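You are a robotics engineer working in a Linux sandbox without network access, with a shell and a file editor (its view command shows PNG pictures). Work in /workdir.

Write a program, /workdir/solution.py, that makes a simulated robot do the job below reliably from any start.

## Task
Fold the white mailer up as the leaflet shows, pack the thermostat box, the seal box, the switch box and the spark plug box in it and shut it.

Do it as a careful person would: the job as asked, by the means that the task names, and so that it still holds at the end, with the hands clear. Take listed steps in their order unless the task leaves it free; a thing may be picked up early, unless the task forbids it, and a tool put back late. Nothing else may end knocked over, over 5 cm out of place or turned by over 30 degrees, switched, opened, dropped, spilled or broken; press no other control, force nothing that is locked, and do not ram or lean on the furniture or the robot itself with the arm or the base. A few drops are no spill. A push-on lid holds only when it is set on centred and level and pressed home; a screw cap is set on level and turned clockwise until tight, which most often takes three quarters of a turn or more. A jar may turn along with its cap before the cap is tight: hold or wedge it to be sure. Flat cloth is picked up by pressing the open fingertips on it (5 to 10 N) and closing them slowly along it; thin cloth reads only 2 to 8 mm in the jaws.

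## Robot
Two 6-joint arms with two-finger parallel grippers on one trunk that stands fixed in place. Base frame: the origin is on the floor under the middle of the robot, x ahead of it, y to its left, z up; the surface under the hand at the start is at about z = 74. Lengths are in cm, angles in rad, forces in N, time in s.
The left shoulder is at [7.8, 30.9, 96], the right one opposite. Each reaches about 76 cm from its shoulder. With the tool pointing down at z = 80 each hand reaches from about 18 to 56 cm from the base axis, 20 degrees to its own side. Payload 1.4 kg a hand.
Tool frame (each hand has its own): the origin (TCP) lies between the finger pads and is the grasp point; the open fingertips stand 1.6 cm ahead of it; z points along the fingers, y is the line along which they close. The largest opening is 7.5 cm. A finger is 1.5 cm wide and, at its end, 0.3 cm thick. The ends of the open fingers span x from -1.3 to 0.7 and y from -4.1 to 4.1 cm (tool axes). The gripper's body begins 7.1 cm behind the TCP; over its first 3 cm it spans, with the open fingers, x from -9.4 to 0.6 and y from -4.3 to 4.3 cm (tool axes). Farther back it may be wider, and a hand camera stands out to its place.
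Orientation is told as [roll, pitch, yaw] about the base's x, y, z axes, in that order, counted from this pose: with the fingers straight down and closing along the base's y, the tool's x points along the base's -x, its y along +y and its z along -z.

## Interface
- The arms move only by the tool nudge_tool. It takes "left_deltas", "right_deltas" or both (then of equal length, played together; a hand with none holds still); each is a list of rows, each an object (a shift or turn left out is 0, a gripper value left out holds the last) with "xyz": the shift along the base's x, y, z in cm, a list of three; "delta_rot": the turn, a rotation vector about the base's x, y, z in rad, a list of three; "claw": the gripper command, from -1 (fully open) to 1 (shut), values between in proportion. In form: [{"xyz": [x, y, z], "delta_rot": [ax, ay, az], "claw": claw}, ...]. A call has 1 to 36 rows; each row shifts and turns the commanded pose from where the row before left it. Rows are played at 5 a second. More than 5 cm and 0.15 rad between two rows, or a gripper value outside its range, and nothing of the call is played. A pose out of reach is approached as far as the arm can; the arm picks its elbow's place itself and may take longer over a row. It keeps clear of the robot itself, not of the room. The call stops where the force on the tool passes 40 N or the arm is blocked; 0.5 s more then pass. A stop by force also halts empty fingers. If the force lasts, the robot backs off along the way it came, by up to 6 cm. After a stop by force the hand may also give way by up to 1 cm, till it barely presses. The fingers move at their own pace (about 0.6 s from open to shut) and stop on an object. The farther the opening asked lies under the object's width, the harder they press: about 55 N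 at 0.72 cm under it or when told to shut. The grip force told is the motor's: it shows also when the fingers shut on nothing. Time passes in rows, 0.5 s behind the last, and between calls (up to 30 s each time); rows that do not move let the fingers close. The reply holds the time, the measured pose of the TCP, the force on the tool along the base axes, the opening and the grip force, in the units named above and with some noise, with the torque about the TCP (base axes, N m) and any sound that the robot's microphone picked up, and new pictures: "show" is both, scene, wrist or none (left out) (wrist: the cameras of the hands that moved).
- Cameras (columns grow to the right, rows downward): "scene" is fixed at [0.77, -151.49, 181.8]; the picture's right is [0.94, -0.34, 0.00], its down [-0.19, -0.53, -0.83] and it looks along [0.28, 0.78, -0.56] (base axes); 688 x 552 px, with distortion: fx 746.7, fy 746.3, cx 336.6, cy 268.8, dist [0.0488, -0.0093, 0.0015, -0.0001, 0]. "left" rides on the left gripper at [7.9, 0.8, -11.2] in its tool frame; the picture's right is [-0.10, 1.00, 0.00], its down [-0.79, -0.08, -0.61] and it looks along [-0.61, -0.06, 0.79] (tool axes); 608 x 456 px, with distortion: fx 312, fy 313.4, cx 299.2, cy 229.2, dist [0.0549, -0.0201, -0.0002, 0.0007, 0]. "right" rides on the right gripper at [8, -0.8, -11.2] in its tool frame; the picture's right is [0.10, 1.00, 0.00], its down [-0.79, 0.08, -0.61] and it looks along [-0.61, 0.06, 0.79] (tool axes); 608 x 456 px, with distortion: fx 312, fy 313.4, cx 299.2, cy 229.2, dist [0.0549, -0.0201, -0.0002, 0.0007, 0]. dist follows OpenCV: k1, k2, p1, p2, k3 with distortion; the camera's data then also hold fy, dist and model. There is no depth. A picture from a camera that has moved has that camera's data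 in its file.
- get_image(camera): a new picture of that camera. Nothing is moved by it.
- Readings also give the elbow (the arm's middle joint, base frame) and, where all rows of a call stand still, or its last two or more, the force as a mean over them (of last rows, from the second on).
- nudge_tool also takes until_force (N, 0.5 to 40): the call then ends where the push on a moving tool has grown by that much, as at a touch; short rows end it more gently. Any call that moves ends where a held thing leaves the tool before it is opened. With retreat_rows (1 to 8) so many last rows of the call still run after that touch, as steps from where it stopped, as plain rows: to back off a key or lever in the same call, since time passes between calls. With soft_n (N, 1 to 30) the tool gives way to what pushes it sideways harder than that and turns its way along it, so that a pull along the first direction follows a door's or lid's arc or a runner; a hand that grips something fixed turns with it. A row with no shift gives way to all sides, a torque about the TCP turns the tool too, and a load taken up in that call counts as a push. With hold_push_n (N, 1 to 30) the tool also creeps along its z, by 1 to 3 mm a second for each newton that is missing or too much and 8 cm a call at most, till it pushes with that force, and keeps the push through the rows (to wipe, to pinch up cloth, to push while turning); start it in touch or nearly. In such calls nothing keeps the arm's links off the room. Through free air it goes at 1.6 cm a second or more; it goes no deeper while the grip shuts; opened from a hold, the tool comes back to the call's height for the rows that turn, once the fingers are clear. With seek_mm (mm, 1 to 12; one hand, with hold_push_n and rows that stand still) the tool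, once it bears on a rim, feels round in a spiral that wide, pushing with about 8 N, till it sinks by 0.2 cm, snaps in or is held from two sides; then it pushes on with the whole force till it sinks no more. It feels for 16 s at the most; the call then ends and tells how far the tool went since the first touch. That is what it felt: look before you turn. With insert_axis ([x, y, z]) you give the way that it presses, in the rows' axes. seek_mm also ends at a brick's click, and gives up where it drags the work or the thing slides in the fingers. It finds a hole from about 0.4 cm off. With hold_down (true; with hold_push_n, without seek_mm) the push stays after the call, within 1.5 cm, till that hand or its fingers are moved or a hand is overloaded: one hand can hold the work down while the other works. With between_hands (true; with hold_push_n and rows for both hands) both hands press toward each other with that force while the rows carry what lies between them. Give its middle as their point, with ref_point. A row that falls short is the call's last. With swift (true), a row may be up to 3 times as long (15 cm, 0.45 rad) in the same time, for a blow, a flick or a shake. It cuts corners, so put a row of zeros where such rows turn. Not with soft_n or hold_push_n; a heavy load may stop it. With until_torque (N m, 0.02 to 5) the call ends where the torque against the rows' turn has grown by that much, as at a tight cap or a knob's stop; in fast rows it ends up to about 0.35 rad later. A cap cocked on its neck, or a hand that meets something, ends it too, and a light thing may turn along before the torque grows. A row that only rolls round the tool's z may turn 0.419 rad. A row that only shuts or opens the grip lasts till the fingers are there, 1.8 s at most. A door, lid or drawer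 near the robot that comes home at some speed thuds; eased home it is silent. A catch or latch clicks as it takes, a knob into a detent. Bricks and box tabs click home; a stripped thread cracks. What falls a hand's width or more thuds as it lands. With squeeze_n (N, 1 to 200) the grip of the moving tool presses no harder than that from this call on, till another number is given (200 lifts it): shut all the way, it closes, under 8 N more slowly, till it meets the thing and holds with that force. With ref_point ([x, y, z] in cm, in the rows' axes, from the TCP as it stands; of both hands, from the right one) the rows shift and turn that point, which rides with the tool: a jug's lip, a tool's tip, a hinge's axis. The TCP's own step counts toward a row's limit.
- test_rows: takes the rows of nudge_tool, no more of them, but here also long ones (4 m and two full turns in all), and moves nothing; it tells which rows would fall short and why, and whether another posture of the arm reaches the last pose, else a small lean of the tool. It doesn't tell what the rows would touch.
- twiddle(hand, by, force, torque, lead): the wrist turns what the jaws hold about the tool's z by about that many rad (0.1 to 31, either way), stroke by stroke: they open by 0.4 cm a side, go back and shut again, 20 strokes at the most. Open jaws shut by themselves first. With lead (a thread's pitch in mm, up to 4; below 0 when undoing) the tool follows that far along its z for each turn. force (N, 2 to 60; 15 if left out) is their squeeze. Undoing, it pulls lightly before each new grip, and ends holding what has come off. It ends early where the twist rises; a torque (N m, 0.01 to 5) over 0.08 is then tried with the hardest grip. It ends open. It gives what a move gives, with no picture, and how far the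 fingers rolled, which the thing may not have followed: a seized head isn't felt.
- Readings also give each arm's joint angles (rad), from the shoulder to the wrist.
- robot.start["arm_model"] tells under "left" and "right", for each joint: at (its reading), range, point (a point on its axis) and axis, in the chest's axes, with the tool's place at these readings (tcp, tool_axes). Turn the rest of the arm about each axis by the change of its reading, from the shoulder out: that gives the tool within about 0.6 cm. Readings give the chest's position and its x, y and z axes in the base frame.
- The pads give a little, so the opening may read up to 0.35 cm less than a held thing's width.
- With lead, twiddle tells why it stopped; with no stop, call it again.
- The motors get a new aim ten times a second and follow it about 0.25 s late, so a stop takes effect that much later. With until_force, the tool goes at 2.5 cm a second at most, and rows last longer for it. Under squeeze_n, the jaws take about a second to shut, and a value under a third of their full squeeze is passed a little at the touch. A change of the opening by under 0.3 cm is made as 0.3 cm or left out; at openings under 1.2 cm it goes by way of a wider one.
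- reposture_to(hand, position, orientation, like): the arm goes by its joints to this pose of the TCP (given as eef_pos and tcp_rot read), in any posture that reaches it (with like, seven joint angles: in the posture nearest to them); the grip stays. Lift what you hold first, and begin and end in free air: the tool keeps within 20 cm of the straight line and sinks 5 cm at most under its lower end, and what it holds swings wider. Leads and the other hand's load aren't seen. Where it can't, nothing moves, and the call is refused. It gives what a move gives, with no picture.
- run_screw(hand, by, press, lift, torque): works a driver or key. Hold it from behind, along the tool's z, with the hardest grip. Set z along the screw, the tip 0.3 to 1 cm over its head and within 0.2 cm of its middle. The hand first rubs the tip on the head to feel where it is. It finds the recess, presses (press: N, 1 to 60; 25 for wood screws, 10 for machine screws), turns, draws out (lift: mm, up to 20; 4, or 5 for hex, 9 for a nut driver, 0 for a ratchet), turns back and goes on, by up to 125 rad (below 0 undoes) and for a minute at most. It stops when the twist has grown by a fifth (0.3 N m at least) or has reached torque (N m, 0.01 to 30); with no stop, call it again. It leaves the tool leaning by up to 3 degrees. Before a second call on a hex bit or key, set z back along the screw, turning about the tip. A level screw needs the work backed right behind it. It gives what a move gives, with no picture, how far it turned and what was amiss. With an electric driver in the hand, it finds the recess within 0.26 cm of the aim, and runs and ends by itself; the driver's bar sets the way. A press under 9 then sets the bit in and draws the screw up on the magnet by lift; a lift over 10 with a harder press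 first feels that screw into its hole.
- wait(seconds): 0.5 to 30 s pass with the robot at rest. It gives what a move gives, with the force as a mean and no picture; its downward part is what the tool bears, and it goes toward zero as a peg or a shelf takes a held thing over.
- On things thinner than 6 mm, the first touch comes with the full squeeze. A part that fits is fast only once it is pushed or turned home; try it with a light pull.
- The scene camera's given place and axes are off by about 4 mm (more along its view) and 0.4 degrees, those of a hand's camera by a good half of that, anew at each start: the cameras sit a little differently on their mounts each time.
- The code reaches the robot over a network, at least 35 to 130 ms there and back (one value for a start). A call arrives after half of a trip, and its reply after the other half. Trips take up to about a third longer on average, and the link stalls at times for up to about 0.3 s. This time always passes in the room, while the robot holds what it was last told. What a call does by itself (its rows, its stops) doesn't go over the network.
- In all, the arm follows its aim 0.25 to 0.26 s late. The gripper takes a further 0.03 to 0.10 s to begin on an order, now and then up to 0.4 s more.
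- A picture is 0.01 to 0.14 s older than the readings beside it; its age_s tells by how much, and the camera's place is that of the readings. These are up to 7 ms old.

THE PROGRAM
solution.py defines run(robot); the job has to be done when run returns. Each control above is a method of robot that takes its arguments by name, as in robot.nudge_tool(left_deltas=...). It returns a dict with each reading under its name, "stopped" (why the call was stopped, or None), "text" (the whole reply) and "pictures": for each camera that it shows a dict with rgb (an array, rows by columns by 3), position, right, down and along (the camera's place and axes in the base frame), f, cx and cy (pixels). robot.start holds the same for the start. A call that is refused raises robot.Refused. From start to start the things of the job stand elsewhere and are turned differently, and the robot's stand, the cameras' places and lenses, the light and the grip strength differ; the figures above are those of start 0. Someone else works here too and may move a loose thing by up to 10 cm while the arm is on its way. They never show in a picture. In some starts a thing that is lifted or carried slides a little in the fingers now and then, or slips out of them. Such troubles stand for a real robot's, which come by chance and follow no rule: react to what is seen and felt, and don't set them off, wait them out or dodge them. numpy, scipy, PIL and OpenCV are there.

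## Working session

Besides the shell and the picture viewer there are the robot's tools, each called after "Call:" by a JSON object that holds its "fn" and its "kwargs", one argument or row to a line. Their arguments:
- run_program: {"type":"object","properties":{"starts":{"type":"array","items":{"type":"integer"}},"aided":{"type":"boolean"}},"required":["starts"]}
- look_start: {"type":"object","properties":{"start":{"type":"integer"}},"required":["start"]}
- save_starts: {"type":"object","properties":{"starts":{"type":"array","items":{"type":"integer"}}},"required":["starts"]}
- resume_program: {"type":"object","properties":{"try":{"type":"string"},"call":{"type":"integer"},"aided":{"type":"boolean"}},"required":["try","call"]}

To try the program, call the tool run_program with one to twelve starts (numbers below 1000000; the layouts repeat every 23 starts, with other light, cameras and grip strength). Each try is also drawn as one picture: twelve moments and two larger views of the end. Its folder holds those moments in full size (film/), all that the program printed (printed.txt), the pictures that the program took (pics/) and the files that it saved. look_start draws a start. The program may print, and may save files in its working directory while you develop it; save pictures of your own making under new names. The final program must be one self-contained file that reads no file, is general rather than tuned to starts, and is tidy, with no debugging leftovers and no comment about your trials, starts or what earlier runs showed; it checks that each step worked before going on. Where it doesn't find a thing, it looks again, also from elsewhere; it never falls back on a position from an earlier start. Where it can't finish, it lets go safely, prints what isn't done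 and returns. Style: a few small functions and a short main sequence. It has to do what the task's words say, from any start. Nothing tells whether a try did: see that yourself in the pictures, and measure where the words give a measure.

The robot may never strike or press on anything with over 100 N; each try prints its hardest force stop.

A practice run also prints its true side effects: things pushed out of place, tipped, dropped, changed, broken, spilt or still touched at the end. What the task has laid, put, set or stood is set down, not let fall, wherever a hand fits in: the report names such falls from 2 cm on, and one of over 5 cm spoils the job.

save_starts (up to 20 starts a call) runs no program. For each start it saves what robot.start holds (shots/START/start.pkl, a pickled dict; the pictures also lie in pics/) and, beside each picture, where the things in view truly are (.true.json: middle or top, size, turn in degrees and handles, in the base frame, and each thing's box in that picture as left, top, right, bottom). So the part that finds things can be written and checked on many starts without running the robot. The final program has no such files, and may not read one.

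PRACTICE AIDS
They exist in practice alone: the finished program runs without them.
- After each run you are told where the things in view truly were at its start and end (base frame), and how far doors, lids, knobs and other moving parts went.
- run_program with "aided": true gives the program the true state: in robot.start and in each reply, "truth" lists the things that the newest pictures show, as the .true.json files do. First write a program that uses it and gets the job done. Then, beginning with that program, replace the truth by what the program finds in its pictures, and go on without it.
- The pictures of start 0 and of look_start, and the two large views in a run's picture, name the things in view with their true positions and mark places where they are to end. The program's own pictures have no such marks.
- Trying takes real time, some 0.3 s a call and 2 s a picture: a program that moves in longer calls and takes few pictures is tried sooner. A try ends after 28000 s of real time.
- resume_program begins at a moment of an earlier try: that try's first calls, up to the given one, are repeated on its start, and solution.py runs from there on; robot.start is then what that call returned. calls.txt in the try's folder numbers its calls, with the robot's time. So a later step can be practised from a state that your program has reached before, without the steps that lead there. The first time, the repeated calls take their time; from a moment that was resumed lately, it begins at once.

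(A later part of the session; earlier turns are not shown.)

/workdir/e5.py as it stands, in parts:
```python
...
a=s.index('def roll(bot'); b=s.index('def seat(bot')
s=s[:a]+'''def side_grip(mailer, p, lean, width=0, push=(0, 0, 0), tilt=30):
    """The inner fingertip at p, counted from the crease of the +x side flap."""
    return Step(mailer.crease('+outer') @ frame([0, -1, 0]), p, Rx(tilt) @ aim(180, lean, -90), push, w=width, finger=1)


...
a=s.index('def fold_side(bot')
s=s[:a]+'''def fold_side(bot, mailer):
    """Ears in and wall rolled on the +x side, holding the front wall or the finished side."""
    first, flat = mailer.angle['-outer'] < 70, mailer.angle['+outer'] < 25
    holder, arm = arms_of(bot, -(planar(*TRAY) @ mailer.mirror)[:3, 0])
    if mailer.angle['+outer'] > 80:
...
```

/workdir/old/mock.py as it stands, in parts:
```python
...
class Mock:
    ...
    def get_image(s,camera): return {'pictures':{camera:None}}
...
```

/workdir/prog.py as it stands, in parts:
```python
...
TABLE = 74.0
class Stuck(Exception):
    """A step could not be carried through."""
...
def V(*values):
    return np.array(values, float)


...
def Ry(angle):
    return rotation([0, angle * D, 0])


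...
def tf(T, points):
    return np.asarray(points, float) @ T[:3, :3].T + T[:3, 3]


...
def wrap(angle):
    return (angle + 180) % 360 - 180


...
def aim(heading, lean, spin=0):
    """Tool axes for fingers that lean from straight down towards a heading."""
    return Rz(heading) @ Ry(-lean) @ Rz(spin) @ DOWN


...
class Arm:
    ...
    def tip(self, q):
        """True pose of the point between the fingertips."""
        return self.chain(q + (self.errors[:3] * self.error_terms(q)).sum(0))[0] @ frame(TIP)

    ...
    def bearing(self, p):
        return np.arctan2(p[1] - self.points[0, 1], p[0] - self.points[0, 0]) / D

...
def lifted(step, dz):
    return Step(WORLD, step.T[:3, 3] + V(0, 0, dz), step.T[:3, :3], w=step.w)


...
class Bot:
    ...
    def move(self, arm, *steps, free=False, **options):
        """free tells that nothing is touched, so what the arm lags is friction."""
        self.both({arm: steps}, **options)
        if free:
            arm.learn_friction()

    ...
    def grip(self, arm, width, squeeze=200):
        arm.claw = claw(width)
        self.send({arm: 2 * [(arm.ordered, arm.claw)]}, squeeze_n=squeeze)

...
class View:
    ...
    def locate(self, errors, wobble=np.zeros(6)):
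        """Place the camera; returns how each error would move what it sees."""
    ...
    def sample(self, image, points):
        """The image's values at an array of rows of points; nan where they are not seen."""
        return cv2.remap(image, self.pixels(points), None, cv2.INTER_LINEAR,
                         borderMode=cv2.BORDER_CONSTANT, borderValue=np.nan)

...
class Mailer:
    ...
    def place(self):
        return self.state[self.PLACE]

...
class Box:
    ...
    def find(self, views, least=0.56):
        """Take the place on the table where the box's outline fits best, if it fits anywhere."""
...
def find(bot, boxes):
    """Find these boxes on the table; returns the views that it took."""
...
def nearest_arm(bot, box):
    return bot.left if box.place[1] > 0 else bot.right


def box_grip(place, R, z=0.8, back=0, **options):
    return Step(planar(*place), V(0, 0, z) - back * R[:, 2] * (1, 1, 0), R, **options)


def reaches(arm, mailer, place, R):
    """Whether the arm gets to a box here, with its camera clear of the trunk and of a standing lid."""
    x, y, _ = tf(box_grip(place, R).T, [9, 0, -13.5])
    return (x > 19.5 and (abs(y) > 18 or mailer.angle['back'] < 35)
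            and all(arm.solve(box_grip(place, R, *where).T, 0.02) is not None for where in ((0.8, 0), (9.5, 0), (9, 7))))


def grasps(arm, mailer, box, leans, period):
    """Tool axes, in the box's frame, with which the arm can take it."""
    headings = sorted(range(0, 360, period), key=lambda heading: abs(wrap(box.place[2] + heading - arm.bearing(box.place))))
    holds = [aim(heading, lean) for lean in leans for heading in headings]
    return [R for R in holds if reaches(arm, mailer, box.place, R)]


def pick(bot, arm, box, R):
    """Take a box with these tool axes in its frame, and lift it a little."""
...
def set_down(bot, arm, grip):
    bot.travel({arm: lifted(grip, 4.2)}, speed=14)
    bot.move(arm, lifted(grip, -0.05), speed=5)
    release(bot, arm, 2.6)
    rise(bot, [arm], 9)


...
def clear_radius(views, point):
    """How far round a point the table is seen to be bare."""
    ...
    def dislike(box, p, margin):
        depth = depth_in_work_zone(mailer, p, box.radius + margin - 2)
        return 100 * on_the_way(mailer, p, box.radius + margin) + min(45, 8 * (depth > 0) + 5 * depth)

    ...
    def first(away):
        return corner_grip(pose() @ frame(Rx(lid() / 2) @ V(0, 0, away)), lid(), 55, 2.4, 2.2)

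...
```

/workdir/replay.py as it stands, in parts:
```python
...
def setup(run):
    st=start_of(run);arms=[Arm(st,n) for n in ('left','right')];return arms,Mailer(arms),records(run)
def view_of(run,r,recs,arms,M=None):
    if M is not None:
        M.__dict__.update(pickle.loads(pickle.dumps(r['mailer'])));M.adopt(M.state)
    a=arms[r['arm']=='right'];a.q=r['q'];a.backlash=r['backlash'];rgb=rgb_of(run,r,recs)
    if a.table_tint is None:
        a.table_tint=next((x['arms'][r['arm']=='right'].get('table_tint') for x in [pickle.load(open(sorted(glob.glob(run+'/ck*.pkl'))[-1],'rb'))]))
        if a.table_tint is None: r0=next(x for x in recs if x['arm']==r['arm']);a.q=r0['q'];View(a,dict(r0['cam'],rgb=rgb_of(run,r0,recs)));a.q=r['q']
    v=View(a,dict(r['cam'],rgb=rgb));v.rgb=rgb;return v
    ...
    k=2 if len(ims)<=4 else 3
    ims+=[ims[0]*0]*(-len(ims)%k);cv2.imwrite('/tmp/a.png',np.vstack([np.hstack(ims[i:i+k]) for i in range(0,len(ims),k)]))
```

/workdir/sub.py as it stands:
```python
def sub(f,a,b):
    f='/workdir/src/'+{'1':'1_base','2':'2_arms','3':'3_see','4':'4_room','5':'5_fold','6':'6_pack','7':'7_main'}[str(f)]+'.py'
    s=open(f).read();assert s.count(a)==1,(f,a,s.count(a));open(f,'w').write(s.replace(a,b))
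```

```bash
cd /workdir && grep -E 'pick|set_down|STUCK|box ' runs/079_start1108/log.txt | sed -E 's/position:[0-9]+>make_room:[0-9]+>//; s/ cpu [0-9.]+//' | grep -v 'find:' | cut -c1-170; cat probe.py; grep -h -o 'STUCK.*left the tool' runs/06[3-9]*/log.txt runs/07*/log.txt | sed -E 's/:[0-9]+//g' | sort | uniq -c; ls -d runs/06[3-9]*/log.txt runs/07*/log.txt | wc -l
```

```text
40 t71 park:1004>pick:931>travel:336 R(21.2 12.5 9.1)e(0.1 0.1 0.1)F(-2 2 -1)o7.49 |  
41   box switch park:1004>pick:933 ok err(-0.30 0.55 3)
42 t74 park:1004>pick:936 R(18.5 12.0 0.5)e(0.4 -0.2 -0.3)F(-0 1 1)o7.49 |  
43 t76 park:1004>pick:939>grip:454 R(18.5 12.1 0.5)e(0.4 -0.1 -0.3)F(-0 1 3)o5.72 |  
44 t78 park:1004>pick:943>rise:844 R(17.6 12.9 5.4)e(-0.6 0.7 0.4)F(-0 -1 -1)o5.72 | switch(39.0 -31.9 127 z6.2 t3) 
45 t81 park:1007>set_down:953>travel:336 R(16.6 33.1 5.0)e(0.3 0.1 -0.0)F(2 -5 1)o5.72 | switch(51.1 -47.6 156 z5.6 t0) 
46 t83 park:1007>set_down:954 R(16.3 33.3 3.0)e(-0.0 0.3 2.2)F(3 -1 8)o5.69 | switch(51.2 -47.9 157 z4.1 t17) 
47 t85 park:1007>set_down:955>release:949>grip:454 R(16.3 33.3 3.3)e(-0.0 0.4 2.5)F(0 1 0)o7.49 | switch(50.5 -49.6 158 z1.6 t90) nail(56.2 -45.0 -83 z1.7 t0) 
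48 t86 park:1007>set_down:956>rise:844 R(16.3 33.4 9.0)e(-0.1 0.4 0.0)F(0 -0 -1)o7.49 |  
55 t97 park:1004>pick:931>travel:336 L(-1.9 -25.8 9.2)e(0.1 -0.2 0.2)F(-0 3 -1)o7.49 |  
56   box seal b park:1004>pick:933 ok err(-0.99 0.91 1)
57 t100 park:1004>pick:936 L(-4.5 -24.3 0.7)e(0.2 -0.3 -0.1)F(0 1 2)o7.49 |  
58 t102 park:1004>pick:939>grip:454 L(-4.4 -24.1 0.7)e(0.2 -0.2 -0.1)F(1 -0 4)o5.90 |  
59 t103 park:1004>pick:943>rise:844 L(-4.9 -22.9 5.6)e(-0.3 1.1 0.6)F(0 -1 -1)o5.90 | seal(37.2 10.2 -92 z5.8 t3) 
60 t110 park:1007>set_down:953>travel:336 L(-26.7 -51.8 5.1)e(0.1 -0.0 0.1)F(4 -0 0)o5.90 | seal(39.0 46.6 28 z5.3 t1) 
61 t111 park:1007>set_down:954 L(-26.7 -51.9 0.8)e(0.2 -0.1 0.0)F(0 0 3)o5.90 | seal(38.9 46.7 28 z0.9 t1) 
62 t112 park:1007>set_down:955>release:949>grip:454 L(-27.0 -51.8 0.8)e(-0.0 -0.1 0.0)F(1 0 1)o7.49 |  
63 t114 park:1007>set_down:956>rise:844 L(-27.4 -51.6 9.2)e(-0.4 0.1 0.2)F(0 1 -2)o7.49 |  
103 t170 park:1004>pick:931>travel:336 L(0.7 -31.6 9.3)e(-0.0 0.1 0.3)F(-3 1 -0)o7.49 |  
104   box thermo park:1004>pick:933 ok err(-1.54 0.69 0)
105 t172 park:1004>pick:936 L(-1.4 -33.4 0.8)e(0.0 0.1 0.0)F(1 1 2)o7.49 |  
106 t175 park:1004>pick:939>grip:454 L(-1.4 -33.6 0.8)e(-0.0 0.1 -0.1)F(1 0 3)o5.11 |  
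107 t176 park:1004>pick:943>rise:844 L(-2.4 -33.5 5.6)e(-1.0 0.1 0.6)F(1 0 -1)o5.11 | thermo(41.0 30.0 40 z6.2 t2) 
108 t178 park:1007>set_down:953>travel:336 L(-10.3 -45.9 4.9)e(0.2 -0.3 -0.1)F(4 1 -0)o5.11 | thermo(48.4 42.8 18 z5.6 t0) 
109 t180 park:1007>set_down:954 L(-10.3 -45.8 0.8)e(0.3 -0.2 0.0)F(-0 0 1)o5.11 | thermo(48.4 42.7 17 z1.4 t0) 
110 t181 park:1007>set_down:955>release:949>grip:454 L(-10.5 -45.9 0.8)e(0.1 -0.3 -0.0)F(0 0 1)o7.49 |  
111 t183 park:1007>set_down:956>rise:844 L(-11.1 -46.0 9.3)e(-0.6 -0.4 0.3)F(0 -0 -1)o7.49 |  
118 t194 park:1004>pick:931>travel:336 R(11.7 35.8 9.3)e(-0.2 0.1 0.3)F(-4 2 -1)o7.45 |  
119   box spark  park:1004>pick:933 ok err(-0.51 0.30 1)
120 t197 park:1004>pick:936 R(10.9 35.3 0.8)e(0.1 0.0 -0.0)F(1 0 2)o4.86 |  
121 t200 park:1004>pick:939>grip:454 R(10.9 35.4 0.7)e(0.0 0.0 -0.1)F(-0 1 2)o2.27 |  
122 t201 park:1004>pick:943>rise:844 R(9.9 35.8 5.3)e(-1.0 0.4 0.3)F(0 0 -2)o2.27 | spark(31.7 -39.7 -169 z5.7 t2) 
123 t203 park:1007>set_down:953>travel:336 R(4.9 43.7 4.9)e(0.2 0.0 -0.1)F(4 -3 1)o2.27 | spark(37.3 -47.4 151 z5.4 t0) 
124 t205 park:1007>set_down:954 R(4.8 43.8 0.7)e(0.2 0.1 -0.0)F(-1 0 2)o2.27 | spark(37.3 -47.6 150 z1.2 t0) 
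125 t206 park:1007>set_down:955>release:949>grip:454 R(4.6 44.0 0.8)e(0.1 0.2 -0.0)F(0 -0 2)o4.86 |  
126 t208 park:1007>set_down:956>rise:844 R(4.0 44.3 8.9)e(-0.6 0.5 -0.1)F(-1 -0 -2)o4.86 |  
def run(robot):
    s = robot.start
    for k in ('left', 'right'):
        print(k, s[k + '_eef_pos'], s[k + '_tcp_rot'], s[k + '_ft_force'], s[k + '_opening'], file=open('log.txt', 'a'))
    for c in ('left', 'right', 'scene'):
        r = robot.get_image(camera=c)
        t = r.get('truth') or []
        for x in (t['things'] if isinstance(t, dict) else t):
            if x['name'].startswith('white'):
                print(x['name'][6:], x.get('now'), x.get('centre'), x.get('yaw'), x.get('tilt'), file=open('log.txt', 'a'))
      1 STUCK pack>fetch>pick>rise>stopped_row stopped in row 3 (right hand): the held thing left the tool
      1 STUCK pack>travel>stopped_row stopped in row 2 (right hand): the held thing left the tool
      1 STUCK position>make_room>park>set_down>travel>stopped_row stopped in row 1 (left hand): the held thing left the tool
      1 STUCK position>make_room>park>set_down>travel>stopped_row stopped in row 9 (left hand): the held thing left the tool
49
```

```bash
cd /workdir && cat > nb.py <<'E'
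import sys,glob,re,os
from replay import *
ims=[]
for run in sys.argv[1:]:
    run='runs/'+run;arms,M,recs=setup(run)
    rs=[r for r in recs if 'find' in r['where'] and r['arm']=='right'][:2]
    for r in rs:
        v=view_of(run,r,recs,arms,M);v.locate(v.arm.errors)
        G=np.array([[(x,y,74) for y in np.arange(-20,-60,-.15)] for x in np.arange(72,32,-.15)])
        im=np.nan_to_num(v.sample(v.rgb[:,:,::-1].astype(np.float32),G)).astype(np.uint8)
        st=v.sample(v.stuff,G);st=cv2.cvtColor(np.uint8(np.nan_to_num(st*255,nan=90)),cv2.COLOR_GRAY2BGR)
        cv2.putText(im,run[5:],(2,14),0,.45,(0,0,255),1);ims+=[im,st]
k=4
ims+=[ims[0]*0]*(-len(ims)%k);cv2.imwrite('/tmp/a.png',np.vstack([np.hstack(ims[i:i+k]) for i in range(0,len(ims),k)]))
E
python3 nb.py 079_start1108 077_start79 077_start60 076_start1025
```

```text
(no output)
```

View /tmp/a.png

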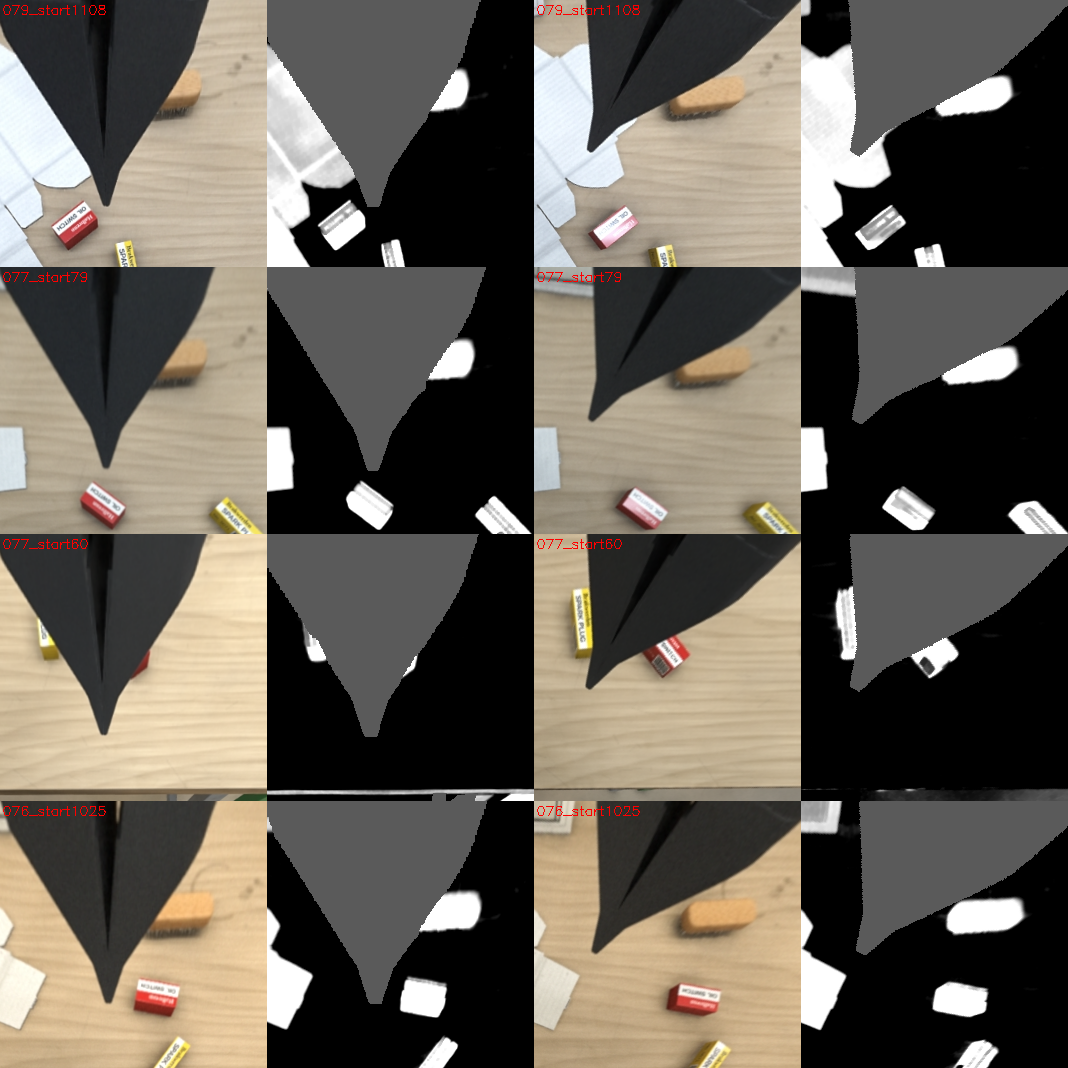

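```bash
cd /workdir && for f in $(grep -l 'is not in the fingers' runs/06[3-9]*/log.txt runs/07*/log.txt); do grep -q 'box is not in the' $f || continue; echo == $f; grep -B9 -A3 'box is not in the' $f | grep -v 'find:' | sed -E 's/position:[0-9]+>make_room:[0-9]+>//; s/ cpu [0-9.]+//; s/(park|fetch|pack):[0-9]+>//g' | cut -c1-150 | head -11; done; cat > probe.py <<'E'
def run(robot):
    s = robot.start
    print([l for l in s['text'].split('\n') if l.startswith(('left_eef', 'left_ft_f', 'left_open', 'stop'))], file=open('log.txt', 'a'))
    for c in ('left', 'scene'):
        r = robot.get_image(camera=c)
        t = r.get('truth') or []
        for x in (t['things'] if isinstance(t, dict) else t):
            if 'box' in x['name']:
                print(x['name'], x.get('centre'), x.get('yaw'), x.get('tilt'), file=open('log.txt', 'a'))
E
cp probe.py solution.py
```

```text
== runs/064_start11/log.txt
112 t173 pick:908>travel:336 L(1.9 -35.4 9.0)e(0.2 -0.2 0.0)F(-3 0 -1)o7.50 |  
113   box seal b pick:909 ok err(0.30 -0.16 1)
114 t176 pick:911 L(-0.7 -35.9 0.6)e(0.3 -0.2 -0.2)F(-1 1 2)o7.50 | seal(38.1 39.9 -88 z0.9 t0) 
115 t181 pick:912>grip:453 L(-0.8 -35.9 0.6)e(0.1 -0.3 -0.2)F(0 -0 1)o0.00 |  
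STUCK pick:914 the seal box is not in the fingers
116 t182 back_off:1522>let_go:1506 L(-0.9 -35.9 0.7)e(0.0 -0.3 -0.1)F(-0 0 1)o0.00 |  
117 t185 back_off:1522>let_go:1516 L(5.4 -34.9 17.4)e(-0.4 -0.3 0.1)F(-0 -1 -1)o0.00 |  
118 t185 back_off:1522>let_go:1506 R(1.4 19.5 22.8)e(0.0 0.0 -0.1)F(4 1 -1)o0.00 |  
== runs/064_start12/log.txt
113 t162 pick:908>travel:336 R(-4.8 -35.7 9.1)e(0.0 0.1 0.1)F(3 0 -0)o7.51 |  
114   box switch pick:909 ok err(-1.56 -1.70 -3)
115 t165 pick:911 R(-2.3 -35.9 0.6)e(-0.2 -0.1 -0.2)F(0 -1 1)o7.51 | switch(45.0 -27.2 97 z1.3 t0) 
116 t170 pick:912>grip:453 R(-2.3 -35.9 0.6)e(-0.2 0.0 -0.3)F(0 -1 2)o0.02 |  
STUCK pick:914 the switch box is not in the fingers
117 t171 back_off:1522>let_go:1506 L(3.2 24.8 23.9)e(0.3 0.0 -0.1)F(-3 0 -1)o0.00 |  
118 t172 back_off:1522>let_go:1506 R(-2.3 -36.0 0.6)e(-0.2 0.0 -0.3)F(-1 0 2)o0.02 |  
119 t175 back_off:1522>let_go:1516 R(-8.3 -36.5 17.5)e(0.5 -0.0 0.2)F(-0 1 -1)o0.02 |  
== runs/064_start13/log.txt
436 t720 set_down:928>release:922>grip:453 L(-46.7 -3.8 0.7)e(-0.2 0.4 -0.0)F(0 -0 2)o7.49 |  
437 t721 set_down:929>rise:821 L(-46.8 -3.6 9.4)e(-0.4 0.7 0.4)F(-0 1 -0)o7.49 |  
444 t732 pick:908>travel:336 L(-44.0 -6.5 9.8)e(-0.3 0.4 0.8)F(-1 3 1)o7.49 |  
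445   box seal b pick:909 ok err(-0.99 -0.90 0)
446 t734 pick:911 L(-45.5 -3.7 0.5)e(0.0 -0.1 -0.3)F(2 -1 2)o6.50 | seal(44.1 39.2 -152 z0.9 t0) 
447 t739 pick:912>grip:453 L(-45.7 -3.7 0.6)e(-0.1 0.1 -0.2)F(1 -1 1)o0.00 |  
STUCK pick:914 the seal box is not in the fingers
448 t740 back_off:1522>let_go:1506 L(-45.7 -3.7 0.6)e(-0.1 0.1 -0.2)F(1 -1 1)o0.00 |  
449 t743 back_off:1522>let_go:1516 L(-40.9 -11.6 16.3)e(-0.4 0.6 0.9)F(-1 -1 -2)o0.00 |  
450 t744 back_off:1522>let_go:1506 R(22.7 -1.9 23.3)e(-0.1 0.2 0.2)F(1 -4 -2)o0.00 |  
== runs/064_start2/log.txt
49 t83 pick:908>travel:336 R(-4.9 34.3 8.9)e(0.1 -0.1 -0.1)F(1 -1 1)o7.50 |  
50   box switch pick:909 ok err(-1.26 0.29 -1)
51 t85 pick:911 R(-7.2 35.7 0.6)e(0.2 -0.2 -0.2)F(-0 -1 1)o5.80 | switch(45.8 -24.9 -33 z1.3 t0) 
52 t90 pick:912>grip:453 R(-7.2 35.8 0.5)e(0.2 -0.1 -0.3)F(-0 -0 1)o0.00 |  
STUCK pick:914 the switch box is not in the fingers
53 t90 back_off:1522>let_go:1506 L(2.5 -20.7 24.0)e(-0.6 -0.1 -0.1)F(4 -1 -3)o0.00 |  
54 t91 back_off:1522>let_go:1506 R(-7.2 35.9 0.5)e(0.2 -0.1 -0.3)F(0 -0 1)o0.00 |  
55 t94 back_off:1522>let_go:1516 R(-2.0 32.5 17.4)e(-0.4 0.0 0.1)F(1 1 -1)o0.00 |  
== runs/065_start15/log.txt
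400   see r look:829 0.86 ok err(-0.45 0.98 1.9) sd 0.14 
## 10 pack the spark plug box (call 400)
407 t659 pick:908>travel:336 R(-46.5 -3.9 9.2)e(-0.5 -0.1 0.2)F(-1 2 -0)o7.49 |  
408   box spark  pick:909 ok err(0.63 1.07 1)
409 t661 pick:911 R(-47.7 -1.8 1.1)e(-0.5 -0.0 0.3)F(-1 1 3)o4.90 | spark(42.8 -50.5 -31 z1.1 t0) 
410 t665 pick:912>grip:453 R(-47.7 -1.8 1.0)e(-0.5 0.0 0.2)F(0 -1 1)o0.00 |  
STUCK pick:914 the spark plug box is not in the fingers
411 t666 back_off:1528>let_go:1512 L(21.7 -3.3 23.1)e(-0.4 -0.3 0.2)F(1 -4 -3)o0.00 |  
412 t666 back_off:1528>let_go:1512 R(-47.7 -1.8 0.9)e(-0.5 -0.0 0.1)F(0 0 1)o0.00 |  
413 t670 back_off:1528>let_go:1522 R(-44.9 -6.3 18.1)e(-0.2 0.3 0.2)F(-1 0 -2)o0.00 |  
== runs/067_start22/log.txt
323   see r look:829 0.91 ok err(0.50 -0.70 -0.7) sd 0.14 
## 8 pack the switch box (call 323)
330 t556 pick:908>travel:336 R(-33.7 -14.5 9.2)e(0.1 -0.1 0.2)F(1 3 0)o7.49 |  
331   box switch pick:909 ok err(0.22 -0.59 -2)
332 t559 pick:911 R(-36.6 -14.2 0.7)e(0.2 -0.3 -0.1)F(2 0 3)o7.49 | switch(28.6 -45.4 9 z1.3 t0) 
333 t565 pick:912>grip:453 R(-36.6 -14.4 0.6)e(0.2 -0.5 -0.2)F(0 -0 -0)o0.00 |  
STUCK pick:914 the switch box is not in the fingers
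334 t565 back_off:1553>let_go:1537 L(22.3 -2.9 23.0)e(-0.3 0.1 -0.0)F(1 -4 -1)o0.00 |  
335 t566 back_off:1553>let_go:1537 R(-36.7 -14.3 0.6)e(0.2 -0.4 -0.2)F(1 -0 2)o0.00 |  
336 t569 back_off:1553>let_go:1547 R(-30.1 -14.9 17.5)e(0.1 0.3 0.1)F(-1 -0 -1)o0.00 |  
== runs/067_start24/log.txt
460   see l look:829 0.90 ok err(-0.08 -1.22 -1.0) sd 0.17 
461   see r look:829 0.93 ok err(-0.05 -1.21 -1.2) sd 0.14 
468 t773 pick:908>travel:336 L(-25.0 22.2 9.5)e(-0.3 0.1 0.5)F(2 -7 0)o7.49 |  
469   box seal b pick:909 ok err(0.55 -1.69 -1)
470 t776 pick:911 L(-21.2 26.3 1.8)e(0.1 1.1 1.0)F(-0 2 2)o7.49 |  
471 t782 pick:912>grip:453 L(-21.5 26.6 2.0)e(0.1 1.4 1.1)F(0 0 1)o0.00 | seal(66.6 22.9 32 z0.9 t0) 
STUCK pick:914 the seal box is not in the fingers
472 t782 back_off:1553>let_go:1537 L(-21.5 26.7 2.0)e(0.1 1.4 1.1)F(-1 4 3)o0.00 |  
473 t785 back_off:1553>let_go:1547 L(-30.4 19.8 14.8)e(-0.3 0.3 -0.3)F(1 -0 -2)o0.00 | seal(63.6 24.4 33 z0.9 t0) 
474 t786 back_off:1553>let_go:1537 R(23.0 -1.7 23.1)e(-0.0 -0.0 0.2)F(1 -2 -1)o0.00 |  
== runs/068_start28/log.txt
500 t772 pick:913>travel:336 R(-22.6 17.0 9.3)e(0.2 0.0 0.3)F(-1 -6 0)o7.51 |  
501   box spark  pick:915 ok err(-1.41 -0.55 0)
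502 t775 pick:918 R(-21.9 19.7 1.5)e(0.2 0.2 0.7)F(-1 -0 1)o4.81 | spark(59.8 -15.6 14 z1.1 t0) 
503 t777 pick:920>settle:448 R(-22.2 19.7 1.2)e(0.2 0.2 0.4)F(0 -0 2)o4.81 |  
504 t778 pick:920>settle:448 R(-22.3 19.4 0.7)e(-0.0 -0.1 -0.1)F(-0 -3 1)o4.81 |  
505 t779 pick:920>settle:448 R(-22.0 19.3 0.9)e(0.1 -0.2 0.0)F(-2 -7 0)o4.81 |  
506 t780 pick:920>settle:448 R(-22.3 19.6 0.8)e(0.0 0.0 0.0)F(-1 -3 0)o4.81 |  
507 t784 pick:921>grip:454 R(-22.1 19.5 0.8)e(0.0 0.0 0.0)F(0 -4 1)o0.00 |  
STUCK pick:923 the spark plug box is not in the fingers
508 t784 back_off:1566>let_go:1549 R(-22.1 19.6 0.7)e(0.0 0.1 -0.1)F(0 -1 1)o0.00 |  
509 t788 back_off:1566>let_go:1559 R(-23.1 14.5 18.2)e(0.0 0.4 0.4)F(-0 0 -2)o0.00 |  
== runs/068_start44/log.txt
334   see r fold_side:1386>look:834 0.92 ok err(0.09 -0.69 -1.0) sd 0.15 
## 7 pack the thermostat box (call 334)
341 t577 pick:913>travel:336 L(45.4 8.8 9.2)e(0.3 -0.0 0.2)F(-0 -0 2)o7.50 |  
342   box thermo pick:915 ok err(0.41 -0.96 -1)
343 t579 pick:918 L(46.5 12.4 1.0)e(0.1 -0.1 0.2)F(-1 -3 1)o7.50 | thermo(51.3 39.6 -159 z1.3 t0) 
344 t585 pick:921>grip:454 L(46.6 12.6 1.1)e(0.2 0.2 0.3)F(0 -2 2)o0.00 |  
STUCK pick:923 the thermostat box is not in the fingers
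345 t586 back_off:1566>let_go:1549 L(46.6 12.7 1.1)e(0.2 0.3 0.4)F(-2 -2 2)o0.00 |  
346 t589 back_off:1566>let_go:1559 L(43.5 3.7 16.1)e(0.3 0.6 0.7)F(0 3 1)o0.00 |  
347 t590 back_off:1566>let_go:1549 R(-22.1 -3.5 23.0)e(0.4 -0.0 0.0)F(-1 -2 -3)o0.00 |  
== runs/068_start46/log.txt
350   see r look:834 0.93 ok err(-0.28 -0.18 -0.5) sd 0.14 
## 8 pack the switch box (call 350)
357 t592 pick:913>travel:336 R(-42.9 6.8 9.2)e(-0.0 -0.2 0.2)F(-1 4 -0)o7.46 |  
358   box switch pick:915 ok err(-0.86 -0.12 -1)
359 t594 pick:918 R(-44.5 11.0 1.1)e(0.0 0.2 0.3)F(1 -2 2)o5.76 | switch(45.9 -45.6 -21 z1.3 t0) 
360 t599 pick:921>grip:454 R(-44.6 11.1 1.1)e(-0.0 0.3 0.2)F(1 -3 2)o0.00 |  
STUCK pick:923 the switch box is not in the fingers
361 t600 back_off:1566>let_go:1549 R(-44.6 11.1 1.0)e(-0.0 0.2 0.1)F(1 -2 1)o0.00 |  
362 t603 back_off:1566>let_go:1559 R(-41.3 2.4 16.3)e(-0.1 0.9 0.9)F(-1 2 1)o0.00 |  
363 t603 back_off:1566>let_go:1549 L(21.1 -2.8 23.3)e(-0.1 0.0 0.4)F(1 -3 -2)o0.00 |  
== runs/077_start72/log.txt
49 t80 pick:931>travel:336 L(18.7 -5.7 8.6)e(0.2 0.1 -0.4)F(-1 -1 0)o7.50 |  
50   box thermo pick:933 ok err(-1.15 -0.63 0)
51 t82 pick:936 L(17.6 -8.5 0.7)e(0.2 0.1 -0.1)F(-0 -1 2)o7.50 | thermo(56.9 28.6 -95 z1.3 t0) 
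52 t87 pick:939>grip:454 L(17.6 -8.4 0.4)e(0.2 0.1 -0.3)F(-1 2 0)o0.04 |  
STUCK pick:941 the thermostat box is not in the fingers
53 t88 back_off:1599>let_go:1582 L(17.6 -8.5 0.6)e(0.1 0.1 -0.2)F(-1 0 1)o0.04 |  
54 t91 back_off:1599>let_go:1592 L(20.1 -3.1 17.5)e(-0.2 -0.6 0.2)F(1 0 -1)o0.04 |  
55 t92 back_off:1599>let_go:1582 R(-28.9 16.7 24.0)e(-0.2 -0.5 0.0)F(1 3 -1)o0.00 |  
== runs/077_start79/log.txt
139 t200 pick:931>travel:336 L(7.5 30.1 8.9)e(-0.1 0.3 -0.1)F(0 -1 1)o7.49 |  
140   box seal b pick:933 ok err(-0.22 -0.01 -1)
141 t202 pick:936 L(10.5 28.5 1.7)e(0.2 0.1 0.9)F(-2 0 5)o6.51 | seal(53.4 35.8 -40 z0.9 t0) 
142 t203 pick:938>settle:448 L(10.4 28.8 1.6)e(0.3 0.2 0.9)F(-3 -0 5)o6.51 |  
143 t205 pick:938>settle:448 L(10.4 28.8 1.6)e(0.3 0.2 0.9)F(-3 -1 7)o6.51 |  
144 t206 pick:938>settle:448 L(10.6 28.7 1.7)e(0.4 0.2 0.9)F(-4 -1 9)o6.51 |  
145 t207 pick:938>settle:448 L(10.5 28.8 1.6)e(0.3 0.3 0.8)F(-6 -2 10)o6.51 |  
146 t212 pick:939>grip:454 L(11.6 28.9 1.7)e(1.5 0.4 0.9)F(-1 1 7)o0.00 | seal(53.7 34.8 -37 z0.9 t0) 
STUCK pick:941 the seal box is not in the fingers
147 t213 back_off:1599>let_go:1582 L(11.6 28.8 1.7)e(1.5 0.4 0.9)F(-5 -1 9)o0.00 |  
148 t216 back_off:1599>let_go:1592 L(4.9 31.8 17.4)e(0.4 -0.2 0.1)F(-1 -0 -2)o0.00 | seal(53.0 34.6 -42 z0.9 t0) 
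```

Call:
{"fn": "resume_program", "kwargs": {
  "try": "078_start1108",
  "call": 130,
  "aided": true
}}

```text
start 1108: the program ran to its end; ended at 207 s after 2 calls; force stops 0; side effects: thermostat box is still touched; picture: runs/080_start1108/film.png
truly, at the start (base frame, cm): white mailer middle [46.0, -11.7, 74.1], turned -146.0 degrees; thermostat box middle [40.1, 29.8, 75.3], turned 40.0 degrees; white mailer inside top [46.2, -12.0, 74.3], turned -146.0 degrees; seal box middle [36.1, 10.7, 74.9], turned -91.0 degrees; switch box middle [37.8, -31.7, 75.3], turned 127.0 degrees; spark plug box middle [30.8, -39.3, 75.1], turned -169.0 degrees; white mailer right inner wall middle [31.0, -21.9, 74.1], turned to -0.0 degrees (shut 90.0, open 0.0); white mailer right wall top middle [33.6, -20.1, 74.1], turned to -0.0 degrees (shut 90.0, open 0.0); white mailer right outer wall middle [36.3, -18.3, 74.1], turned to -0.0 degrees (shut 90.0, open 0.0); white mailer right back ear middle [41.6, -24.2, 74.1], turned to 0.0 degrees (shut 90.0, open 0.0); white mailer right front ear middle [32.7, -11.2, 74.1], turned to -0.0 degrees (shut 90.0, open 0.0); white mailer front wall middle [41.5, -5.0, 74.1], turned to 0.0 degrees (shut 90.0, open 0.0); white mailer right lid wing middle [46.9, -30.4, 74.1], turned to 0.0 degrees (shut 90.0, open 0.0); white mailer left front ear middle [50.4, 0.9, 74.1], turned to -0.0 degrees (shut 90.0, open 0.0); white mailer back wall middle [50.5, -18.3, 74.1], turned to -0.0 degrees (shut 90.0, open 0.0); white mailer lid middle [55.0, -24.9, 74.1], turned to -0.0 degrees (shut 90.0, open 0.0)
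truly, at the end (base frame, cm): white mailer middle [39.7, -3.6, 74.2], turned -178.0 degrees; thermostat box middle [44.1, 23.3, 75.3], turned 43.0 degrees; white mailer inside top [39.7, -4.0, 74.3], turned -178.0 degrees; seal box middle [39.3, 46.4, 74.9], turned 28.0 degrees; switch box middle [51.1, -47.3, 75.3], turned 158.0 degrees; spark plug box middle [30.8, -39.3, 75.1], turned -169.0 degrees; sponge middle [65.9, 31.0, 75.6]; white mailer lid middle [40.3, -19.5, 74.1], turned to 0.0 degrees (shut 90.0, open 0.0); white mailer tuck flap middle [40.6, -27.0, 74.2], turned to 0.2 degrees (shut 90.0, open 0.0); white mailer front wall middle [39.4, 4.4, 74.2], turned to -0.0 degrees (shut 90.0, open 0.0); white mailer right lid wing middle [30.5, -19.9, 74.2], turned to 0.1 degrees (shut 90.0, open 0.0); white mailer left front ear middle [50.2, 4.7, 74.2], turned to 0.0 degrees (shut 90.0, open 0.0); white mailer back wall middle [40.0, -11.7, 74.2], turned to -0.0 degrees (shut 90.0, open 0.0); white mailer left lid wing middle [50.1, -19.2, 74.2], turned to 0.1 degrees (shut 90.0, open 0.0); white mailer right back ear middle [29.3, -11.9, 74.2], turned to 0.0 degrees (shut 90.0, open 0.0); white mailer right front ear middle [28.7, 3.9, 74.2], turned to 0.0 degrees (shut 90.0, open 0.0)
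truly, parts that move: white mailer right inner wall turns from 90 (shut) to 0 (open) degrees: -0 at the start, -0 to -0 on the way, 0 at the end; white mailer right wall top turns from 90 (shut) to 0 (open) degrees: -0 at the start, -0 to -0 on the way, 0 at the end; white mailer right outer wall turns from 90 (shut) to 0 (open) degrees: -0 at the start, -0 to -0 on the way, 0 at the end; white mailer right back ear turns from 90 (shut) to 0 (open) degrees: 0 at the start, 0 to 0 on the way, 0 at the end; white mailer right front ear turns from 90 (shut) to 0 (open) degrees: -0 at the start, -0 to -0 on the way, 0 at the end; white mailer front wall turns from 90 (shut) to 0 (open) degrees: 0 at the start, -0.1 to 0 on the way, -0 at the end; white mailer right lid wing turns from 90 (shut) to 0 (open) degrees: 0 at the start, 0 to 0.1 on the way, 0.1 at the end; white mailer left front ear turns from 90 (shut) to 0 (open) degrees: -0 at the start, -0 to -0 on the way, 0 at the end
```

```bash
cd /workdir && cat > e15.py <<'E'
from sub import sub
sub(2,"""        self.heard, self.retrying, self.busy = '', False, self.left
""","""        self.heard, self.retrying, self.busy, self.obstacles = '', False, self.left, []
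""")
sub(2,'''    def read(self, reply):''','''    def held_up(self):
        """How far the fingertips are above their goal."""
        return (self.tip(self.q) - self.tip(self.goal))[2, 3]

    def read(self, reply):''')
sub(3,'''    """One of the things to pack: length, width and height, its tint, and its place (x, y, yaw)."""

    def __init__(self, name, size, tinted, spot, lean=38):
        self.name, self.size, self.tinted, self.spot, self.lean = name, V(*size), tinted, spot, lean
        self.radius, self.place = np.hypot(*size[:2]) / 2, V(0, 0, 0)
        self.period = 90 if size[0] - size[1] < 0.5 else 180  # the turn after which it looks the same
''','''    """One of the things to pack: its size as it stands, its tint, and its place (x, y, yaw)."""

    def __init__(self, name, size, tinted, spot, lean=38):
        self.name, self.tinted, self.spot, self.lean = name, tinted, spot, lean
        self.size = self.flat = length, width, height = V(*size)
        self.on_edge, on_end = V(height, length, width), V(height, width, length)
        self.stances = [self.flat] + [size for size in (self.on_edge, on_end) if size[2] > height]
        self.radius, self.place = np.hypot(length, width) / 2, V(0, 0, 0)

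    @property
    def tipped(self):
        return self.size is not self.flat

    @property
    def period(self):
        """The turn after which it looks the same."""
        return 90 if abs(self.size[0] - self.size[1]) < 0.5 else 180
''')
sub(3,'''    def find(self, views, least=0.56):
        """Take the place on the table where the box's outline fits best, if it fits anywhere."""
        best = least, None
        for view in views:
            view.locate(view.arm.errors)
''','''    def find(self, views, least=0.56, stances=None):
        """Take the place on the table, and the stance, in which the box's outline fits best, if any."""
        best = least, None, self.size
        for size, view in itertools.product(stances or [self.size], views):
            self.size = size
            view.locate(view.arm.errors)
''')
sub(3,'''                    best = max(best, found, key=lambda pair: pair[0])
        if best[1] is None:
            return False
        self.place = best[1] + V(0, 0, self.period * round((self.place[2] - best[1][2]) / self.period))
''','''                    best = max(best, (*found, size), key=lambda option: option[0])
        _, place, self.size = best
        if place is None:
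            return False
        self.place = place + V(0, 0, self.period * round((self.place[2] - place[2]) / self.period))
''')
sub(4,"""            if not box.find(views):
                raise""","""            if not box.find(views) and not box.find(views, 0.56, box.stances):
                raise""")
sub(4,"""    bot.grip(arm, 0, squeeze=10)
    if abs(arm.opening - width) > 0.8:
""","""    if arm.held_up() > 0.6:
        raise Stuck('a finger has come down on something')
    bot.grip(arm, 0, squeeze=10)
    if not box.tipped and width > box.flat[2] and abs(arm.opening - box.flat[2]) < 0.25:
        box.size = box.on_edge
        raise Stuck(f'the {box.name} stands on edge')
    if abs(arm.opening - width) > 0.8:
""")
sub(4,"""    bot.move(arm, lifted(grip, -0.05), speed=5)
""","""    bot.move(arm, lifted(grip, -0.05), speed=5)
    if arm.held_up() > 1.6 and grip is not arm.taken_at:
        bot.obstacles.append(grip.T[:3, 3])
        raise Stuck('something is in the way of a box')
""")
sub(4,'''    """How far round a point the table is seen to be bare."""
''','''    """How far round a point the table is seen to be bare, with nothing standing out over it."""
''')
sub(4,"""    bare = np.any([view.sample(view.stuff, rings) < 0.5 for view in views], 0)
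""","""    bare = np.all([np.any([view.sample(view.stuff, rings + V(0, 0, z)) < 0.5 for view in views], 0)
                   for z in (0, 2.2)], 0)
""")
sub(4,'''def park(bot, mailer, box, views, dislike):
    """Set a box down on a bare spot that is little disliked, turned so that it can be packed."""
    arm, spots = nearest_arm(bot, box), []
    for x in range(37, 64, 2):
        for y in range(-47, -14, 2):
            p = tf(arm.own, [x, y, 0])
            room = clear_radius(views, p) - box.radius
            if room > 1.2:
                spots.append((dislike(p) - min(room, 3) + x / 4, V(p[0], p[1], arm.bearing(p))))
    holds = grasps(arm, mailer, box, (25, 46, 10, -5), 90 if box.size[0] < 6.5 else 180)
    for _, spot in sorted(spots, key=lambda spot: spot[0]):
        for R, turn in itertools.product(holds, (0, 180, 25, -25, 155, -155)):
            if (reaches(arm, mailer, spot + V(0, 0, turn), R)
                    and reaches(arm, mailer, spot, aim(wrap(2 * turn) / 2, box.lean))):
                if not pick(bot, arm, box, R):
                    return False
                box.place = spot + V(0, 0, turn)
                set_down(bot, arm, box_grip(box.place, R))
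                return True
''','''def bare_spots(bot, arm, box, views, dislike):
    """The places on this arm's side that have room for a box, the best first."""
    spots = []
    for x, y in itertools.product(range(37, 64, 2), range(-47, -14, 2)):
        p = tf(arm.own, [x, y, 0])
        room = clear_radius(views, p) - box.radius
        if room > 1.2 and all(np.linalg.norm(p - obstacle) > 7 for obstacle in bot.obstacles):
            spots.append((dislike(p) - min(room, 3) + x / 4, V(p[0], p[1], arm.bearing(p))))
    return [spot for _, spot in sorted(spots, key=lambda pair: pair[0])]


def park(bot, mailer, box, views, dislike):
    """Set a box down flat on a bare spot that is little disliked, turned so that it can be packed."""
    arm = nearest_arm(bot, box)
    if box.tipped:
        holds = [(R, R @ Ry(tilt), 1.5) for lean, tilt in ((46, 52), (-5, -52), (25, 52))
                 for R in grasps(arm, mailer, box, [lean], 180)]
    else:
        holds = [(R, R, 0.8) for R in grasps(arm, mailer, box, (25, 46, 10, -5), 90 if box.size[0] < 6.5 else 180)]
    for spot in bare_spots(bot, arm, box, views, dislike):
        for (taking, leaving, z), turn in itertools.product(holds, (0, 180, 25, -25, 155, -155)):
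            if (reaches(arm, mailer, spot + V(0, 0, turn), leaving)
                    and reaches(arm, mailer, spot, aim(wrap(2 * turn) / 2, box.lean))):
                if not pick(bot, arm, box, taking):
                    return False
                set_down(bot, arm, box_grip(spot + V(0, 0, turn), leaving, z))
                box.place, box.size = spot + V(0, 0, turn), box.flat
                return True
''')
sub(6,"""        if not holds:
            park(""","""        if box.tipped or not holds:
            park(""")
E
python3 e15.py && ./build && cat > pk.py <<'E'
import sys,glob,re,os
from replay import *
import prog
def old(views, point):
    radii = np.arange(0, 12.0, 0.5)
    rings = np.array([[[point[0] + r * np.cos(t), point[1] + r * np.sin(t), TABLE] for t in np.arange(48) * np.pi / 24] for r in radii])
    bare = np.any([view.sample(view.stuff, rings) < 0.5 for view in views], 0)
    return radii[np.argmax(np.r_[bare.mean(1)[:-1] < 0.97, True])]
for run in sorted(glob.glob('runs/07[679]_*')):
    arms,M,recs=setup(run)
    rs=[r for r in recs if 'find' in r['where']][:4]
    vs=[view_of(run,r,recs,arms,M) for r in rs]
    for v in vs: v.locate(v.arm.errors)
    o=[]
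    for arm in arms:
        P=[tf(arm.own,[x,y,0]) for x in range(37,64,2) for y in range(-47,-14,2)]
        for f in (old,clear_radius):
            ok=[p for p in P if f(vs,p)-3.6>1.2];far=[p for p in ok if abs(p[1])>38 or p[0]>51]
            o.append('%d/%d'%(len(ok),len(far)))
            n=rs[-1]['T'].get('nail')
            if n is not None and arm.name=='right':
                o.append('(%.1f)'%min(np.hypot(max(abs(p[0]-n[0])-1.8,0),max(abs(p[1]-n[1])-4.5,0)) for p in ok))
    print(run[5:],*o)
E
python3 pk.py
```

```text
076_start1021 106/70 97/65 25/19 (9.0) 21/17 (11.1)
076_start1025 84/38 75/34 27/6 (5.3) 20/1 (7.9)
076_start1027 20/13 15/9 111/65 (3.3) 102/63 (3.3)
076_start50 91/51 81/45 30/30 (5.1) 28/28 (5.1)
076_start54 35/14 32/13 75/55 (7.5) 72/54 (7.5)
076_start60 47/13 40/11 86/38 (11.4) 80/36 (11.4)
077_start1027 22/14 16/9 113/65 (3.3) 103/63 (3.3)
077_start50 92/52 81/45 32/32 (3.1) 26/26 (5.1)
077_start60 46/13 40/11 87/38 (11.4) 83/37 (11.4)
077_start72 64/40 60/38 85/35 (6.6) 81/35 (6.6)
077_start79 91/52 83/48 59/48 (5.1) 50/39 (5.1)
079_start1108 88/48 80/42 31/31 (3.1) 28/28 (5.1)
```

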